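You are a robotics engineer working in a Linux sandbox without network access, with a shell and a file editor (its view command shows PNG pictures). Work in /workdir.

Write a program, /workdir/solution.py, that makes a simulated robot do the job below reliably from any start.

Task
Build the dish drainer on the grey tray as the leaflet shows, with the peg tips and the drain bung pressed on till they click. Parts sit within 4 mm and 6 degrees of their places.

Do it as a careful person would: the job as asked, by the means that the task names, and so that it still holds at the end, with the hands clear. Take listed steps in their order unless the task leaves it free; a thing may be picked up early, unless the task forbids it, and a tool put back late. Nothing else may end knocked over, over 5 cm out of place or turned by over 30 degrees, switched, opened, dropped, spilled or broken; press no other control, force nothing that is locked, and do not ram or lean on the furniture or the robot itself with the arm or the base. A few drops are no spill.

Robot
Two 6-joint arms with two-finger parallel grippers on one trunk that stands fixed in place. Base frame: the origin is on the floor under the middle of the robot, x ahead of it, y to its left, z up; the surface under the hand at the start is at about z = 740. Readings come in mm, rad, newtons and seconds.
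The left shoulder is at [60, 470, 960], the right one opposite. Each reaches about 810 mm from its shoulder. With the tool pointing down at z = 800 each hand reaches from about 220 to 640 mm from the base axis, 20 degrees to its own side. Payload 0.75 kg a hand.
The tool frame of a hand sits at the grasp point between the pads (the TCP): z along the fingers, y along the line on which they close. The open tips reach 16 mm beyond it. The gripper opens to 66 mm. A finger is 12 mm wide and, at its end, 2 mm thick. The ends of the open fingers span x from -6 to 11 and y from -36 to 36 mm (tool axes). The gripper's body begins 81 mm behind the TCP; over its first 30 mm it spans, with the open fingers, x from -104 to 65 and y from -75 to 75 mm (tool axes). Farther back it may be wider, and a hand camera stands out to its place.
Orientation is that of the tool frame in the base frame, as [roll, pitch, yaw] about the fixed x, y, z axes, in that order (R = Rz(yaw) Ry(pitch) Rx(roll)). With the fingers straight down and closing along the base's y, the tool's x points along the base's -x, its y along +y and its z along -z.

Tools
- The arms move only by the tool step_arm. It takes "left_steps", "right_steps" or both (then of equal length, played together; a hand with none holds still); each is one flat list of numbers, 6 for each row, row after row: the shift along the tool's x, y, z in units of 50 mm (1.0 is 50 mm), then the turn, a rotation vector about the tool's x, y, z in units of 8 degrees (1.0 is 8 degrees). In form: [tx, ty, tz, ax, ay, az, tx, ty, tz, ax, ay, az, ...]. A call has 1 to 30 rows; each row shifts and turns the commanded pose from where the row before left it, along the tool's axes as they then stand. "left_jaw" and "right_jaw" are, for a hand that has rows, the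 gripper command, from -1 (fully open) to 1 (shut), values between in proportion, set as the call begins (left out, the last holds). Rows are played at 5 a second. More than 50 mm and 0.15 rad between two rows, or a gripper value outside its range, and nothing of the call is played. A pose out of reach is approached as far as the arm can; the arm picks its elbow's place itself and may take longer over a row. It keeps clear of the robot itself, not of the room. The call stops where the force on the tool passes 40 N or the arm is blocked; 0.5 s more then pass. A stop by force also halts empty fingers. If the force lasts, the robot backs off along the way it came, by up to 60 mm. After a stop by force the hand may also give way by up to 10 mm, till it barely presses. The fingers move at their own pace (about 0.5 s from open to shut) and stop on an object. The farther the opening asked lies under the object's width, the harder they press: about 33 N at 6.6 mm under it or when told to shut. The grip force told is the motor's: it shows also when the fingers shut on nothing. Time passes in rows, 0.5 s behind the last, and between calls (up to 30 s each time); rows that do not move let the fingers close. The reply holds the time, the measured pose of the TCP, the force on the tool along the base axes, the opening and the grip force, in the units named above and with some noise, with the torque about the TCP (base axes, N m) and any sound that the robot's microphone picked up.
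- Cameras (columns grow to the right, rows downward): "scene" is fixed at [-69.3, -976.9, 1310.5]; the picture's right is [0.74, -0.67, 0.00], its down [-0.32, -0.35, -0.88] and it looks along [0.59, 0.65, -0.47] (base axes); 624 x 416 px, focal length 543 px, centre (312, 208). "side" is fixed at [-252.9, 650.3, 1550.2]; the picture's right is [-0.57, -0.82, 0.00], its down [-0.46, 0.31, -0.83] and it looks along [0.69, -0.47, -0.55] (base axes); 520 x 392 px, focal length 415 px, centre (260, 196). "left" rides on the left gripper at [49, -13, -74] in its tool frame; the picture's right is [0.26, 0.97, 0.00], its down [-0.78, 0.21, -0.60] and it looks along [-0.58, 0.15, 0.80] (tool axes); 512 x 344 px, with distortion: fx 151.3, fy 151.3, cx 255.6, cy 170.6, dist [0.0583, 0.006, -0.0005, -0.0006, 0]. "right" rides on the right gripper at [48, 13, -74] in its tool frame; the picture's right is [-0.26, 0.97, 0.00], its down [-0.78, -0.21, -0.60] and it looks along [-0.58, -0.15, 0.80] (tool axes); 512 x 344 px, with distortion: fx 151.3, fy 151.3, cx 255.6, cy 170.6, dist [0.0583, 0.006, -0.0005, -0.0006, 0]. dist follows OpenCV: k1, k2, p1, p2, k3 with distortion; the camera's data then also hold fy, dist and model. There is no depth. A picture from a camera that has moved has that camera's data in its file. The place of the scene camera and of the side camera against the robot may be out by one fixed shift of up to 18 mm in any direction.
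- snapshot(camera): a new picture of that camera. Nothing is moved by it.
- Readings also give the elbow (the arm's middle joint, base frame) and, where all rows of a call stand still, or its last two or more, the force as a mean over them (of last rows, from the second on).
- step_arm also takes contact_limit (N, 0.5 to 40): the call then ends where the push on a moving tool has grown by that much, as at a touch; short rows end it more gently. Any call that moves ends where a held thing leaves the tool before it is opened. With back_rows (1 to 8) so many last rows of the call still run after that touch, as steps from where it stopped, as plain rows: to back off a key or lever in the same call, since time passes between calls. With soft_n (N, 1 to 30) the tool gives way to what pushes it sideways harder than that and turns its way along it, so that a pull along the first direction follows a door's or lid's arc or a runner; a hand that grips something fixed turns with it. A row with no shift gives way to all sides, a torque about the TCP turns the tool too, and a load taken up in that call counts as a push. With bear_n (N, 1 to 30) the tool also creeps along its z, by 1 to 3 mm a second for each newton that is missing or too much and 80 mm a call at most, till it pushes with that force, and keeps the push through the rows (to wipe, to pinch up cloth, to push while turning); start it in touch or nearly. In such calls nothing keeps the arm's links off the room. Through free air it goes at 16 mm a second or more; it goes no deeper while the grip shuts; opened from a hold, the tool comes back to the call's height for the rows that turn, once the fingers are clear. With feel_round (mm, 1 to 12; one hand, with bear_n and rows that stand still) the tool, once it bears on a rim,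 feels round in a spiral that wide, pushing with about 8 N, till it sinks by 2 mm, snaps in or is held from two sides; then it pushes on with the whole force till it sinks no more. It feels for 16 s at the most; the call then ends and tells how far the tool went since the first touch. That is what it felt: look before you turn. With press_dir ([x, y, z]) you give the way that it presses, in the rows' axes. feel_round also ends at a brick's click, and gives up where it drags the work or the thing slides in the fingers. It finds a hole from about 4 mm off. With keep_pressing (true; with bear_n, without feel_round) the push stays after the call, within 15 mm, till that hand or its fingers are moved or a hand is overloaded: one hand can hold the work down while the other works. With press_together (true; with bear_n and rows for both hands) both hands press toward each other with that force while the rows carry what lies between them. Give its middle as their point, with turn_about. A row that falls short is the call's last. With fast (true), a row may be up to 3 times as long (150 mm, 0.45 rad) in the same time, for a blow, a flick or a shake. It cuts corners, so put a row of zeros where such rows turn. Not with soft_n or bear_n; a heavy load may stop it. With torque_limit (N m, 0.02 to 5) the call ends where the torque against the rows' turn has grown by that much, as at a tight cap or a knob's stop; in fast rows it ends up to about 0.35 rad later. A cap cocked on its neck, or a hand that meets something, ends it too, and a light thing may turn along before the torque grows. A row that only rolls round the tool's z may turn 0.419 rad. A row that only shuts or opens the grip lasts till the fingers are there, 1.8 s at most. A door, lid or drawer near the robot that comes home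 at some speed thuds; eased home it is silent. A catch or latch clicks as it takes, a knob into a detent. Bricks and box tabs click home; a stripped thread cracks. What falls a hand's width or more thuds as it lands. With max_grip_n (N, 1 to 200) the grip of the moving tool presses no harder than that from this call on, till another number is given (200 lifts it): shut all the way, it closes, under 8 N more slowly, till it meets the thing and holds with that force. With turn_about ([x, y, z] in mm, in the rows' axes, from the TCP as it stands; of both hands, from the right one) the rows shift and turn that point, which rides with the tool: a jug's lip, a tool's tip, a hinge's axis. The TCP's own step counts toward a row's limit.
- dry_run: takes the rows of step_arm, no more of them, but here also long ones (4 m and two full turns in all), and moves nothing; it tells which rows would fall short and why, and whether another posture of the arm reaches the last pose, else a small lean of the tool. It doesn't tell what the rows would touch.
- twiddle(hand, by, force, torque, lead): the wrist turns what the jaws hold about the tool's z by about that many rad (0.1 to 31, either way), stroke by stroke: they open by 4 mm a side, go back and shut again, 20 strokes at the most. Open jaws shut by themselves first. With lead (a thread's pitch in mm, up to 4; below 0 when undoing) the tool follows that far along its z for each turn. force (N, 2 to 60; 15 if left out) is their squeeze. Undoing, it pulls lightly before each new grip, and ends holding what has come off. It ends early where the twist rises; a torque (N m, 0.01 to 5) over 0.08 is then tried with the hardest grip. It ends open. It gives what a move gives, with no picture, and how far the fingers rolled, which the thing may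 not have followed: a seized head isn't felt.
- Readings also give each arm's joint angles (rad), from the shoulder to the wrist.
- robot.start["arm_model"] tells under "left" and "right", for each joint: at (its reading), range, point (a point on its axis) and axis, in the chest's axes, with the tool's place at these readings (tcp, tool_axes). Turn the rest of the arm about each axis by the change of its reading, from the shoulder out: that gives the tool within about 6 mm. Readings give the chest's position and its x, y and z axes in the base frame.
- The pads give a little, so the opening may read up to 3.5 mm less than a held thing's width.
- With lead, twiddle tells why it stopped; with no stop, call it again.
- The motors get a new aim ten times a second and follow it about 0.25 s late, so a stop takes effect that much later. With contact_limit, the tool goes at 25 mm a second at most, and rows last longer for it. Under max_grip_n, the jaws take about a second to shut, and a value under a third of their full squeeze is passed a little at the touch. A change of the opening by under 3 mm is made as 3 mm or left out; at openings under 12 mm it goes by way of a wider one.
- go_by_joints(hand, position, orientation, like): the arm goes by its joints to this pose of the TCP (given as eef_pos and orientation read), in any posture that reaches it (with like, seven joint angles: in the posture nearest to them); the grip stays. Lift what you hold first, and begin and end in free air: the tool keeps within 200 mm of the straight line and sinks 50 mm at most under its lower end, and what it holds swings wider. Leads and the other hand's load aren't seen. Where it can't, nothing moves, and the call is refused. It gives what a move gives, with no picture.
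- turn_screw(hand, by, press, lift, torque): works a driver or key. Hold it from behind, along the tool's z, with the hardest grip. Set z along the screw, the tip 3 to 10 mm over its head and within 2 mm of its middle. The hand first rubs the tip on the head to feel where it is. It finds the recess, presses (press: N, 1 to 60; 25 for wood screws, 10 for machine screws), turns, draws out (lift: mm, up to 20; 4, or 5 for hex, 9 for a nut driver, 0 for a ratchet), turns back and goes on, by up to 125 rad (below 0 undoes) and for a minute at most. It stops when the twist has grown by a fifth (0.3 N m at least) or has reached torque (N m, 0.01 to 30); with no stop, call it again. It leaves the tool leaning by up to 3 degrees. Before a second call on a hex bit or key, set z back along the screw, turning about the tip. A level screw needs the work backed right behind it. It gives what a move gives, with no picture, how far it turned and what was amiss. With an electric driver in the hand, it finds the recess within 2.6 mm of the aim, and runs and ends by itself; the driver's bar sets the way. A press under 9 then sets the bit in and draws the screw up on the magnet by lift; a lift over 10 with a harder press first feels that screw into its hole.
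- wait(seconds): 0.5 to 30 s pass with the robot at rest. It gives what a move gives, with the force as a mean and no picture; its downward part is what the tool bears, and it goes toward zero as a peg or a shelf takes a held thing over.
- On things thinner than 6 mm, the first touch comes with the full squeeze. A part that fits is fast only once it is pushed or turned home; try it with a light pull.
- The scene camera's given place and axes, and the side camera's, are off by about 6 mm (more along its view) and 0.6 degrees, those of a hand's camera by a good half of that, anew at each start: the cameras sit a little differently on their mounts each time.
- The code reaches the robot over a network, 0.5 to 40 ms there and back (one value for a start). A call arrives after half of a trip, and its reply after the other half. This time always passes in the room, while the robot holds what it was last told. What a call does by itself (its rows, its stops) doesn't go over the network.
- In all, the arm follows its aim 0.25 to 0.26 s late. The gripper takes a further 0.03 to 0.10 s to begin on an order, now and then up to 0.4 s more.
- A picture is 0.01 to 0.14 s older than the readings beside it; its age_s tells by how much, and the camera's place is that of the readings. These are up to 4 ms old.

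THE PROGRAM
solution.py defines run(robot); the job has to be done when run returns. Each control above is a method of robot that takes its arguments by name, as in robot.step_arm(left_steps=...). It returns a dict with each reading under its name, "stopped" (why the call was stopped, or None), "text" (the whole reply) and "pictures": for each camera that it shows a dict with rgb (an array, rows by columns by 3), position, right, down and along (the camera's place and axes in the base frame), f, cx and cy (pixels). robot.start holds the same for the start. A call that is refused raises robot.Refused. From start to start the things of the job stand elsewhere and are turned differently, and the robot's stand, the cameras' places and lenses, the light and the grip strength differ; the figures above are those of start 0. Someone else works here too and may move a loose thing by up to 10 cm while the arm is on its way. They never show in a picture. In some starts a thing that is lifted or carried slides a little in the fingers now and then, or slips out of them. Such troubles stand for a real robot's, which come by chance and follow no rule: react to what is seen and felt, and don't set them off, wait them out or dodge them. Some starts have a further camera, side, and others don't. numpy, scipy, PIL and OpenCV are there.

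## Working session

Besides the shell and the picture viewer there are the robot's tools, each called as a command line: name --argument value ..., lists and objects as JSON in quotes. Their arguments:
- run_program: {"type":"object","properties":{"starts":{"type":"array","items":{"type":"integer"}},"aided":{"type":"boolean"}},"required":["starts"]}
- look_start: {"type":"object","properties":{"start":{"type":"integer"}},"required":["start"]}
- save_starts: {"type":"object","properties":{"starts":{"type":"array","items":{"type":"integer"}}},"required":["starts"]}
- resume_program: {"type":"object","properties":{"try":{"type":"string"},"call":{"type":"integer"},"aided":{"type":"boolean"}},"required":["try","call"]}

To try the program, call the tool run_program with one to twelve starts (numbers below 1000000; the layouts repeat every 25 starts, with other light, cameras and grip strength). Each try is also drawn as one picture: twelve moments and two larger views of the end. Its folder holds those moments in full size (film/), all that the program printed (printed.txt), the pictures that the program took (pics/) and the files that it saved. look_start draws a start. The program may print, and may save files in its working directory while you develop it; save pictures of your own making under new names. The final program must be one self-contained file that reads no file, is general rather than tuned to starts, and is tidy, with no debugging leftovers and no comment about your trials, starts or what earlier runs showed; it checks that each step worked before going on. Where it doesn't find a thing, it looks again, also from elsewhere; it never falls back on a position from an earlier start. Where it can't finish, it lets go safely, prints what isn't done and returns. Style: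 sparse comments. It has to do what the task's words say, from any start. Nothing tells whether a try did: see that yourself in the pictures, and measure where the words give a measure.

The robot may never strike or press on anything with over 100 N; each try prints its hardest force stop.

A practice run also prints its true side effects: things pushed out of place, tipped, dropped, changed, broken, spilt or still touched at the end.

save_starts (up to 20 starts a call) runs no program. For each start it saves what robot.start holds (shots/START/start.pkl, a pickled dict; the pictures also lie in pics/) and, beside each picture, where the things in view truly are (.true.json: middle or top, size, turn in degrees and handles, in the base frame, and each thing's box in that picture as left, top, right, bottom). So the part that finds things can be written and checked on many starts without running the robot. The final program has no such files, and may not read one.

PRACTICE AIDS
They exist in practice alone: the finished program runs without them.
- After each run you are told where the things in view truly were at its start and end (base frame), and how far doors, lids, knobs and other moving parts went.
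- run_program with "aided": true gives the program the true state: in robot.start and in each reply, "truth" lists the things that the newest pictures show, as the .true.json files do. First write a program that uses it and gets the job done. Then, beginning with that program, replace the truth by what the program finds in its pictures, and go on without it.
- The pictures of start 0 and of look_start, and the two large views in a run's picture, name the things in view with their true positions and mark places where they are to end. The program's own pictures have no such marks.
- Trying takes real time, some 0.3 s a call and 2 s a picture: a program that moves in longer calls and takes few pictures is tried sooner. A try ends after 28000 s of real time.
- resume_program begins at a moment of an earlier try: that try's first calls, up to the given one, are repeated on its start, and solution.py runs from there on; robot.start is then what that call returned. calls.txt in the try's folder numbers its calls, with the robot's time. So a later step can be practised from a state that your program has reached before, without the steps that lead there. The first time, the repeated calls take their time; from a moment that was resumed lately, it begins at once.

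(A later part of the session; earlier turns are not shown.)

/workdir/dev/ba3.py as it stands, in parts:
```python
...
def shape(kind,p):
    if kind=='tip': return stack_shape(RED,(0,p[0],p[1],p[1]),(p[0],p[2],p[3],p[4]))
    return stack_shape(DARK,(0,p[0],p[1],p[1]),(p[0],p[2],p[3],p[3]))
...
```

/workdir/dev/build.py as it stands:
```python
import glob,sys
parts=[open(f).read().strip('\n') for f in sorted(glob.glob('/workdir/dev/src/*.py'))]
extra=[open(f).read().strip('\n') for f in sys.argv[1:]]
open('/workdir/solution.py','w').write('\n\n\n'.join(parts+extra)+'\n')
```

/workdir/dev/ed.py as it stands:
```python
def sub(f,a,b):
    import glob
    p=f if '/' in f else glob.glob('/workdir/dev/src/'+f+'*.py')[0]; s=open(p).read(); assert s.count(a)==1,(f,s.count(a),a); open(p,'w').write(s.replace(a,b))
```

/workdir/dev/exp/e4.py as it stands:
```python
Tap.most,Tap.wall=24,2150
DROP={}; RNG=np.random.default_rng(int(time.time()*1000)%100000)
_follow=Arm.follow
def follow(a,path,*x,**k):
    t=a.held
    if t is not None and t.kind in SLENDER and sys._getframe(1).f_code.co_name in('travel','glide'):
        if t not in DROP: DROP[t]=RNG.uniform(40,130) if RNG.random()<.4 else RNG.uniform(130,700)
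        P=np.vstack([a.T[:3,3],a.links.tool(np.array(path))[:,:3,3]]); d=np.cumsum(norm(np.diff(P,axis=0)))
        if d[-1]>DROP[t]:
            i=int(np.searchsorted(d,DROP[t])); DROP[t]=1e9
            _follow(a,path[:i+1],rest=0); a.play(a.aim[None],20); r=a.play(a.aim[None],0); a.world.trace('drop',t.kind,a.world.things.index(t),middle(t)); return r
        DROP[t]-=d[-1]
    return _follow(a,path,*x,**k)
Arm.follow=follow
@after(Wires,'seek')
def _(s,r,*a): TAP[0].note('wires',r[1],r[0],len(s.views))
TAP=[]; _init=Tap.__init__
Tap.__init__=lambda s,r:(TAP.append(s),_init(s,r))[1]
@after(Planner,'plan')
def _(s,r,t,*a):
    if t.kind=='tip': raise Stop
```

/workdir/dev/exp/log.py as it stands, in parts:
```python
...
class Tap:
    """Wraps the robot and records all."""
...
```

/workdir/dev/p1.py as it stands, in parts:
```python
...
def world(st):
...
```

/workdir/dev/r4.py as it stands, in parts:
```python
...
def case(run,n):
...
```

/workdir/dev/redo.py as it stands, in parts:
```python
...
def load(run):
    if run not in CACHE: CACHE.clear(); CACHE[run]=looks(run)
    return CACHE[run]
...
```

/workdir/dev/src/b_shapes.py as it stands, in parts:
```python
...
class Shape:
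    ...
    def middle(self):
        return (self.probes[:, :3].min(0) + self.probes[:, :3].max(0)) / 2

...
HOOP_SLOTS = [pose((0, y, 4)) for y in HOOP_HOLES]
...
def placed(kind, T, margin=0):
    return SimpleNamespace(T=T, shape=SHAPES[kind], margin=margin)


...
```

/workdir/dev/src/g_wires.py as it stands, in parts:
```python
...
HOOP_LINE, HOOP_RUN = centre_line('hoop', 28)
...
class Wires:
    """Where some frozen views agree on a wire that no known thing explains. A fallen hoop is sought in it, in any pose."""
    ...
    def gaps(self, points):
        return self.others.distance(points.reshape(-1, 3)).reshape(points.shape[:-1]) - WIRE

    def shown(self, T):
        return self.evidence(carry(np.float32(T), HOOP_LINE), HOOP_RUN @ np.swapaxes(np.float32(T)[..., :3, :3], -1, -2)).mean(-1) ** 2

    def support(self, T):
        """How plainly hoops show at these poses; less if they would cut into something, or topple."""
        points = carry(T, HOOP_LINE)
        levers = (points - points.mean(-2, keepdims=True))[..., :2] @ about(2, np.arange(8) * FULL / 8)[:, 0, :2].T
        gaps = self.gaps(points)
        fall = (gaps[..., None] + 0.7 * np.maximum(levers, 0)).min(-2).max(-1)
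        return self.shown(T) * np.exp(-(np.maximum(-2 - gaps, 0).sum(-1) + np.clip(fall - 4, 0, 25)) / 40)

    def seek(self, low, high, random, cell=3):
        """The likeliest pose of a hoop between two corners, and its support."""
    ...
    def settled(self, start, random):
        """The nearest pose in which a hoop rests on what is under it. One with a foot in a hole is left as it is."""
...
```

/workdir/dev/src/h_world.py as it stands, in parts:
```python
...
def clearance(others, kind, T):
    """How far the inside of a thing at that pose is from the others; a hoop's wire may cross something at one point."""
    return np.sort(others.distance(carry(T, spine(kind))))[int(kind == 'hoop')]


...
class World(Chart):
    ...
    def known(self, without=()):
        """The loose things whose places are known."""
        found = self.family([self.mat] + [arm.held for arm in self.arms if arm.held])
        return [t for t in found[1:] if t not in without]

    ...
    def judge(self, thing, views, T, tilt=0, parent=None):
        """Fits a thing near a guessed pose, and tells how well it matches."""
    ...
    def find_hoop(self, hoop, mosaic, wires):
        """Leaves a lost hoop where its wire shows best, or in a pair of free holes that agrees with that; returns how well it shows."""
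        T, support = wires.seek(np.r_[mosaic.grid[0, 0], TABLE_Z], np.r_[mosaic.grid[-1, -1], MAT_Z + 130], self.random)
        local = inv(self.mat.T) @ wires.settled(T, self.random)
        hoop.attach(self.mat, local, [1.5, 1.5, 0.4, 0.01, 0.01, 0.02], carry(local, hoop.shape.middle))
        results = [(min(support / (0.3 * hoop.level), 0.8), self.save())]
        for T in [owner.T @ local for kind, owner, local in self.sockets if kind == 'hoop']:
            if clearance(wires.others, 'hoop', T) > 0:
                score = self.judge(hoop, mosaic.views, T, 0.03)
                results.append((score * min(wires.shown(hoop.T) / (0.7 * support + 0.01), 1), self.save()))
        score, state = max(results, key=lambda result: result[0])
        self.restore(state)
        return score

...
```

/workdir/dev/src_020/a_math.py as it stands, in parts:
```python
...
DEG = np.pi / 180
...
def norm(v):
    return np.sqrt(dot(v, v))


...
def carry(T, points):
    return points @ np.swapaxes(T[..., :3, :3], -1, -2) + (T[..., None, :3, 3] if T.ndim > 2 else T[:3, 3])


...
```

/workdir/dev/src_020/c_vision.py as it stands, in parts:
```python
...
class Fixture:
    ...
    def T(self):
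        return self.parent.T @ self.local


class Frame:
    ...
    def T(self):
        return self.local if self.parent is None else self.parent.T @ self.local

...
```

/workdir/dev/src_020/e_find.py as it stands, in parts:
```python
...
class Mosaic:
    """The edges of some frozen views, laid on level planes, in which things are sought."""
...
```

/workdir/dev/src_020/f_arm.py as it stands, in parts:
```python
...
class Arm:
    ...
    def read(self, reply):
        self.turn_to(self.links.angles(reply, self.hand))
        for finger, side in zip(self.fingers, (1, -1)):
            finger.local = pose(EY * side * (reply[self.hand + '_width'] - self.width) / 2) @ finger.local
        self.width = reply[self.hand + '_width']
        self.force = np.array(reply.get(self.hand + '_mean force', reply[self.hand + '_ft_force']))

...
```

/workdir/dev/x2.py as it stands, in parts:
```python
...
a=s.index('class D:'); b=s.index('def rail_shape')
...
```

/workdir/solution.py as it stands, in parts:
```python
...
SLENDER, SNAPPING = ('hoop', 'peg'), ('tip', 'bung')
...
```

```bash
cd /workdir; cat > dev/r8.py <<'E'
from r4 import *
ALL=[('runs/'+a.split(':')[0].replace('_','_start'),int(a.split(':')[1])) for a in sys.argv[2:]]
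for run,n in ALL[int(sys.argv[1])::2]:
    w,t,V,T0,(c,tilt)=case(run,n); p=middle(t)
    m=Wires(V,w.known([t]),placed('table',w.mat.T)); T,s=m.seek(np.r_[p[:2]-190,740],np.r_[p[:2]+190,880],w.random); S=m.settled(T,w.random)
    print(run[-3:],n,f'{s:.2f}','true',c.round(1),tilt,'mat z',w.mat.T[2,3].round(1))
    for X in (T,S):
        P=carry(X,HOOP_LINE[::3]); print('   mid',carry(X,t.shape.middle).round(1),'z',P[:,2].round(),'gaps',m.gaps(P).round(),flush=True)
E
(python dev/r8.py 0 020_200:218 020_202:220 020_202:348 020_214:354 020_205:226 020_223:300 > /tmp/a0 2>&1 &) ; python dev/r8.py 1 020_200:218 020_202:220 020_202:348 020_214:354 020_205:226 > /tmp/a1 2>&1; sleep 15; cat /tmp/a0 /tmp/a1; grep -n "hoop" dev/src/b_shapes.py; grep -n "middle" dev/src/b_shapes.py
```

```text
200 218 0.49 true [505.8 -46.4 775. ] 90 mat z 752.9
   mid [506.7 -47.6 778.5] z [778. 779. 779. 780. 780. 779. 779. 778. 778. 777.] gaps [8. 4. 2. 2. 2. 1. 1. 0. 5. 7.]
   mid [506.5 -47.9 777.4] z [777. 777. 777. 777. 777. 777. 777. 777. 777. 777.] gaps [ 7.  4. -0. -0. -0. -0. -0. -0.  5.  7.]
202 348 0.47 true [382.1  84.  764. ] 90 mat z 754.8
   mid [382.7  84.  769.3] z [782. 782. 781. 778. 772. 765. 759. 757. 758. 758.] gaps [ 3.  2.  2. 15. 15.  8.  2.  0.  1.  1.]
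   mid [382.7  83.5 767.9] z [779. 779. 779. 777. 771. 765. 759. 757. 757. 757.] gaps [-0. -0. -0. 15. 14.  8.  2. -0. -0. -0.]
202 220 0.54 true [504.9 -51.5 775. ] 90 mat z 754.5
   mid [506.  -51.5 780.4] z [781. 781. 780. 779. 779. 779. 779. 780. 781. 782.] gaps [ 8. 11.  0. -0. -0. -0.  0.  1. 12.  9.]
   mid [506.  -51.5 779.1] z [779. 779. 779. 779. 779. 779. 779. 779. 779. 779.] gaps [ 6. 11. -0. -0. -0. -0. -0. -0. 12.  6.]
214 354 0.53 true [517.6  -7.5 775. ] 90 mat z 752.6
   mid [517.7  -9.7 778.7] z [777. 777. 777. 778. 778. 779. 780. 780. 780. 780.] gaps [ 3. -0. -0.  0.  1.  2.  2.  3.  3.  2.]
   mid [517.6  -9.7 777.3] z [777. 777. 777. 777. 777. 777. 777. 777. 777. 777.] gaps [ 3. -0. -0. -0. -0. -0. -0. -0. -0. -0.]
89:# The kit's measures. Places on the tray are from its middle, those on the bench from the middle of the packed hoops.
146:def hoop_shape():
224:        'tray': tray, 'tray walls': walls_shape(tray), 'hoop': hoop_shape(), 'peg': peg, 'cup': cup, 'tip': tip, 'bung': bung,
225:        'hoop rail': rail_shape(PALE, 230, 22, 22, HOOP_HOLES, 3.2, HOOP_RAIL_PINS),
18:    def middle(self):
89:# The kit's measures. Places on the tray are from its middle, those on the bench from the middle of the packed hoops.
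```

```bash
cd /workdir; cat > dev/e62.py <<'E'
from ed import sub
sub('h_', "min(support / (0.3 * hoop.level), 0.8)", "min(support / (0.4 * hoop.level), 0.8)")
sub('h_', "min(wires.shown(hoop.T) / (0.7 * support + 0.01), 1)", "min(wires.shown(hoop.T) / max(support - 0.15, 0.09), 1)")
E
python dev/e62.py; python dev/build.py
cat > dev/r9.py <<'E'
from r4 import *
ALL=[('runs/'+a.split(':')[0].replace('_','_start'),int(a.split(':')[1])) for a in sys.argv[2:]]
for run,n in ALL[int(sys.argv[1])::2]:
    w,t,V,T0,(c,tilt)=case(run,n); p=middle(t)
    wi=Wires(V,w.known([t]),placed('table',w.mat.T)); m=Mosaic(V,p-190,p+190,2.5)
    out=[]
    for S in [w.holder.T@S for S in HOOP_SLOTS]:
        if clearance(wi.others,'hoop',S)>0:
            sc=w.judge(t,V,S,0.03); out.append(f'{sc:.2f}/{wi.shown(t.T):.2f}{"*" if norm(middle(t)-c)<8 else ""}')
    f=w.find_hoop(t,m,wi)
    print(run[-3:],n,f'fit {f:.2f} sup {wi.support(t.T):.2f}',(middle(t)-c).round(),f'tilt {np.arccos(t.T[2,2])/DEG:.0f} true {tilt}',*out,flush=True)
E
A="020_201:327 020_207:367 020_214:310 020_219:455 020_200:429 020_211:359 020_212:436 020_205:226 020_200:218 020_202:348"
(python dev/r9.py 0 $A > /tmp/a0 2>&1 &) ; python dev/r9.py 1 $A > /tmp/a1 2>&1; sleep 20; cat /tmp/a0 /tmp/a1
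```

```text
201 327 fit 1.26 sup 0.16 [1. 1. 1.] tilt 0 true 0 0.07/0.02 1.26/0.35*
214 310 fit 0.57 sup 0.04 [-119.   10.  -26.] tilt 129 true 0 0.05/0.03
200 429 fit 0.42 sup 0.15 [-1.  4.  6.] tilt 26 true 24 0.16/0.03 0.19/0.02 0.15/0.02 0.28/0.03
212 436 fit 0.79 sup 0.26 [-1. -4.  2.] tilt 91 true 90 0.14/0.04 0.26/0.03 0.11/0.03 0.22/0.04 0.28/0.04
200 218 fit 0.80 sup 0.44 [ 1. -2.  2.] tilt 90 true 90 0.18/0.04
207 367 fit 0.93 sup 0.14 [0. 0. 0.] tilt 2 true 3 0.21/0.03 0.09/0.02 0.07/0.02 0.93/0.30*
219 455 fit 0.42 sup 0.17 [-9.  4.  6.] tilt 16 true 3 0.19/0.05 0.21/0.06
211 359 fit 0.45 sup 0.06 [ 160. -167.  716.] tilt 166 true 95 0.00/0.06 0.05/0.06
205 226 fit 0.78 sup 0.23 [ 1. -2.  0.] tilt 90 true 90 0.15/0.03 0.27/0.05
202 348 fit 0.80 sup 0.41 [ 1. -0.  4.] tilt 90 true 90 0.19/0.03 0.09/0.02 0.05/0.02 0.07/0.01
```

```bash
cd /workdir; cat > dev/d2.py <<'E'
import glob,pickle,collections
for r in ('016','017','018','019'):
  for run in sorted(glob.glob(f'runs/{r}_start*')):
    try: s,log=pickle.load(open(run+'/log.pkl','rb'))
    except Exception as e: continue
    sl=[(l[1],l[3]) for l in log if l[0]=='note' and l[2]=='setback']
    n=sum(l[0]=='call' for l in log)
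    print(run[5:],n,open(run+'/printed.txt').read().strip().split('\n')[-1][:50],'|',len(sl),[f'{a}:{b[4:]}' for a,b in sl if 'slipped' in b])
E
python dev/d2.py; cat dev/exp/log.py dev/exp/e3.py
```

```text
016_start151 841 done 8 setbacks 10 calls 843 cpu 206 wall 1897 | 10 []
016_start153 596 done 6 setbacks 10 calls 596 cpu 198 wall 1427 | 10 ['180:peg rail slipped out', '350:hoop slipped out', '505:hoop slipped out']
016_start154 889 done 18 setbacks 0 calls 895 cpu 220 wall 2119 | 0 []
016_start156 927 done 18 setbacks 1 calls 932 cpu 208 wall 2319 | 1 []
016_start158 546 done 8 setbacks 10 calls 558 cpu 156 wall 1342 | 10 ['66:hoop rail slipped out']
016_start160 1093 done 18 setbacks 4 calls 1096 cpu 226 wall 2454 | 4 []
016_start163 883 done 8 setbacks 10 calls 884 cpu 242 wall 2002 | 10 ['209:peg rail slipped out']
016_start167 831 done 18 setbacks 0 calls 836 cpu 181 wall 1950 | 0 []
016_start168 883 done 9 setbacks 10 calls 891 cpu 389 wall 2278 | 10 ['68:hoop rail slipped out', '488:hoop slipped out']
016_start171 1042 done 18 setbacks 3 calls 1042 cpu 216 wall 2494 | 3 []
016_start173 1270 done 18 setbacks 5 calls 1270 cpu 255 wall 3006 | 5 []
016_start174 922 done 18 setbacks 1 calls 924 cpu 198 wall 2136 | 1 []
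017_start176 1364 done 18 setbacks 4 calls 1364 cpu 294 wall 3106 | 4 []
017_start178 877 done 18 setbacks 1 calls 877 cpu 220 wall 2153 | 1 []
017_start182 850 done 18 setbacks 1 calls 850 cpu 282 wall 2361 | 1 ['612:tip slipped out']
017_start183 914 done 18 setbacks 1 calls 914 cpu 236 wall 2265 | 1 []
017_start185 906 done 18 setbacks 2 calls 910 cpu 281 wall 2496 | 2 []
017_start186 1002 done 18 setbacks 0 calls 1003 cpu 262 wall 2495 | 0 []
017_start188 1050 done 18 setbacks 0 calls 1060 cpu 270 wall 2560 | 0 []
017_start193 992 done 14 setbacks 9 calls 992 cpu 1061 wall 3633 | 9 []
017_start194 954 done 18 setbacks 1 calls 956 cpu 230 wall 2364 | 1 []
017_start196 1019 done 18 setbacks 2 calls 1019 cpu 378 wall 2647 | 2 ['257:hoop slipped out']
017_start198 904 done 18 setbacks 0 calls 904 cpu 222 wall 2190 | 0 []
017_start199 809 done 18 setbacks 0 calls 811 cpu 195 wall 1999 | 0 []
018_start200 805 done 18 setbacks 2 calls 805 cpu 327 wall 2727 | 2 []
018_start201 1082 done 18 setbacks 1 calls 1082 cpu 362 wall 3358 | 1 []
018_start202 844 done 18 setbacks 0 calls 846 cpu 341 wall 2889 | 0 []
018_start203 846 done 18 setbacks 0 calls 846 cpu 343 wall 2869 | 0 []
018_start204 1206 done 1 setbacks 10 calls 1206 cpu 862 wall 4052 | 10 []
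018_start205 766 done 18 setbacks 0 calls 766 cpu 371 wall 2743 | 0 []
018_start206 1054 done 18 setbacks 1 calls 1054 cpu 426 wall 3468 | 1 []
018_start207 779 done 18 setbacks 0 calls 779 cpu 308 wall 2622 | 0 []
018_start208 1158 done 18 setbacks 2 calls 1158 cpu 622 wall 3867 | 2 []
018_start209 418 done 0 setbacks 9 calls 418 cpu 248 wall 1737 | 9 []
018_start210 902 done 18 setbacks 4 calls 903 cpu 514 wall 3299 | 4 []
018_start211 1096 done 18 setbacks 1 calls 1097 cpu 399 wall 3418 | 1 ['185:peg rail slipped out']
019_start212 785 done 18 setbacks 0 calls 790 cpu 253 wall 1965 | 0 []
019_start213 1361 done 18 setbacks 4 calls 1374 cpu 538 wall 3367 | 4 []
019_start214 864 done 18 setbacks 0 calls 864 cpu 279 wall 2188 | 0 []
019_start215 719 done 18 setbacks 1 calls 719 cpu 207 wall 1672 | 1 []
019_start216 732 done 18 setbacks 0 calls 732 cpu 246 wall 1829 | 0 []
019_start217 791 done 18 setbacks 0 calls 796 cpu 288 wall 2141 | 0 []
019_start218 805 done 18 setbacks 0 calls 805 cpu 330 wall 2277 | 0 []
019_start219 724 done 8 setbacks 14 calls 725 cpu 1048 wall 3255 | 14 ['441:hoop slipped out']
019_start220 1056 done 18 setbacks 0 calls 1056 cpu 301 wall 2406 | 0 []
019_start221 1096 done 18 setbacks 1 calls 1096 cpu 348 wall 2762 | 1 []
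019_start222 862 done 18 setbacks 1 calls 867 cpu 300 wall 2317 | 1 []
019_start223 858 done 7 setbacks 14 calls 863 cpu 831 wall 3154 | 14 ['295:hoop slipped out']
import pickle, time, sys, traceback
cv2.setNumThreads(1)
class Stop(BaseException): pass
class Tap:
    """Wraps the robot and records all."""
    most,wall=14,3900
    def __init__(s,robot): s.r=robot; s.start=robot.start; s.log=[]; s.n=s.pics=0; s.Refused=robot.Refused; s.t0=time.time(); s.setbacks=[]
    def __getattr__(s,name):
        def f(**k):
            s.n+=1
            try: r=getattr(s.r,name)(**k)
            except s.Refused as e: s.log.append(('refused',s.n,name,k,str(e))); raise
            c=dict(r); c['truth']=[t for t in c.get('truth') or [] if 'hoop' in t['name'] or 'peg' in t['name']]
            if c.get('pictures'):
                c['pictures']={n:{**p,'rgb':s.pics} for n,p in c['pictures'].items()}; s.pics+=1
            s.log.append(('call',s.n,name,k,c)); return r
        return f
    def note(s,*a):
        s.log.append(('note',s.n)+a)
        if a[0]=='setback': s.setbacks.append(a[1])
        if a[0] in('setback','plan') and (len(s.setbacks)>=s.most or s.n>1700 or time.time()-s.t0>s.wall): raise Stop
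    def dump(s): pickle.dump((s.start,s.log),open('log.pkl','wb'))
def state(w):
    return dict(things=[(t.kind,t.T,t.match,t.shown) for t in w.things],lost=[t.lost for t in w.things],cpu=time.process_time(),arms={a.hand:dict(T=a.T,q=a.q,bias=a.bias,camera=a.camera.T,aim=a.aim,width=a.width,held=None if a.held is None else w.things.index(a.held)) for a in w.arms})
def plain(x):
    if isinstance(x,Arm): return x.hand
    if isinstance(x,SimpleNamespace): return {k:plain(v) for k,v in vars(x).items()}
    return x
def after(cls,name):
    def deco(g):
        f=getattr(cls,name)
        def h(s,*a,**k): r=f(s,*a,**k); g(s,r,*a,**k); return r
        setattr(cls,name,h)
    return deco
Builder.trace=lambda s,*a: s.robot.note(*map(plain,a))
@after(Mover,'look')
def _(s,v,arm,*u): s.trace('look',arm.hand,state(s),[s.things.index(t) for t in u])
@after(World,'find')
def _(s,q,t,m,*a): s.trace('find',t.kind,s.things.index(t),q,t.T,len(m.views))
@after(Fitting,'hover')
def _(s,r,aside,*a): s.world.trace('near',aside,s.miss(),quality([s.thing]))
@after(Arm,'advance')
def _(a,r,*x):
    f=sys._getframe(2); L=f.f_locals
    if f.f_code.co_name=='sink': a.world.trace('down',L['height'],L['self'].miss(),a.force,a.width)
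    if f.f_code.co_name=='press': a.world.trace('push',L['force'],a.T[:3,3]-L['T'][:3,3],a.force,a.width,r['text'])
@after(Fitting,'stands')
def _(s,r): s.world.trace('seated',s.thing.kind,s.miss(),r,quality([s.thing]))
@after(Planner,'side_view')
def _(s,r,arm): s.trace('side',None if r is None else r[:3,3])
@after(Planner,'plan')
def _(s,r,t,*a): r and s.trace('plan',t.kind,r)
@after(Planner,'haul')
def _(s,r,*a): r and s.trace('plan','tray',r)
@after(Builder,'fit_in')
def _(s,r,arm,t,step): s.trace('released',step.kind,t.T[:3,3]-s.seat(step)[:3,3],quality([t]),t.shown,t in s.clicked)
@after(Builder,'recheck')
def _(s,r,step,t): s.trace('rechecked',step.kind,t.T[:3,3]-s.seat(step)[:3,3],t.lost)
@after(Builder,'inspect')
def _(s,r): s.trace('inspected')
@after(Builder,'list_steps')
def _(s,r): s.trace('surveyed')
def catching(name):
    f=getattr(Builder,name)
    def h(s,*a):
        try: return f(s,*a)
        except Exception as e:
            if not isinstance(e,Setback): s.trace('error',traceback.format_exc())
            s.trace('setback',str(e)); raise
    setattr(Builder,name,h)
for _n in ('attempt','recover','inspect','review','survey'): catching(_n)
_run=run
def run(robot):
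    tap=Tap(robot); W=[]; init=Builder.__init__
    Builder.__init__=lambda s,r: (W.append(s),init(s,r))[1]
    try: _run(tap)
    except Stop: print('stopped early')
    tap.log.append(('note',tap.n,'end',state(W[0]))); tap.dump(); print('done',sum(s.part is not None for s in W[0].steps),'setbacks',len(tap.setbacks),'calls',tap.n,'cpu',round(time.process_time()),'wall',round(time.time()-tap.t0))
```

```bash
cd /workdir; python - <<'E'
s=open('dev/exp/e4.py').read()
s=s.replace("Tap.most,Tap.wall=24,2150","Tap.most,Tap.wall=24,2400")
s=s.replace("t.kind in SLENDER and sys","t.kind in SLENDER and all(any(s.part is d for s in a.world.steps) for d in DROP if DROP[d]>1e8 and d is not t) and sys")
open('dev/exp/e4.py','w').write(s)
E
python dev/build.py dev/exp/log.py dev/exp/e4.py dev/exp/e3.py; cp -r dev/src dev/src_021; timeout 500 python dev/fake.py 3 2>&1 | tail -5; python dev/build.py dev/exp/log.py dev/exp/e4.py dev/exp/e3.py; python -c "
import ast;ast.parse(open('solution.py').read())"; tail -25 solution.py
```

```text
3 hr:R0 hr:R0 pr:R0 h:R5/0.24 h:R6/0.21 h:R7/0.21 h:L>11 h:R3/0.21 h:L>11 h:R3/0.21 h:L>10 h:R3/0.21 p:R0 p:R1 p:R3 t:R1 t:R3 t:R6 (none) b:R0 (none) c:R0 s:R0 pending 0 calls 472 rows 1912 63s
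    if t is not None and t.kind in SLENDER and all(any(s.part is d for s in a.world.steps) for d in DROP if DROP[d]>1e8 and d is not t) and sys._getframe(1).f_code.co_name in('travel','glide'):
        if t not in DROP: DROP[t]=RNG.uniform(40,130) if RNG.random()<.4 else RNG.uniform(130,700)
        P=np.vstack([a.T[:3,3],a.links.tool(np.array(path))[:,:3,3]]); d=np.cumsum(norm(np.diff(P,axis=0)))
        if d[-1]>DROP[t]:
            i=int(np.searchsorted(d,DROP[t])); DROP[t]=1e9
            _follow(a,path[:i+1],rest=0); a.play(a.aim[None],20); r=a.play(a.aim[None],0); a.world.trace('drop',t.kind,a.world.things.index(t),middle(t)); return r
        DROP[t]-=d[-1]
    return _follow(a,path,*x,**k)
Arm.follow=follow
@after(Wires,'seek')
def _(s,r,*a): TAP[0].note('wires',r[1],r[0],len(s.views))
TAP=[]; _init=Tap.__init__
Tap.__init__=lambda s,r:(TAP.append(s),_init(s,r))[1]
@after(Planner,'plan')
def _(s,r,t,*a):
    if t.kind=='tip': raise Stop


_run=run
def run(robot):
    tap=Tap(robot); W=[]; init=Builder.__init__
    Builder.__init__=lambda s,r: (W.append(s),init(s,r))[1]
    try: _run(tap)
    except Stop: print('stopped early')
    tap.log.append(('note',tap.n,'end',state(W[0]))); tap.dump(); print('done',sum(s.part is not None for s in W[0].steps),'setbacks',len(tap.setbacks),'calls',tap.n,'cpu',round(time.process_time()),'wall',round(time.time()-tap.t0))
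```

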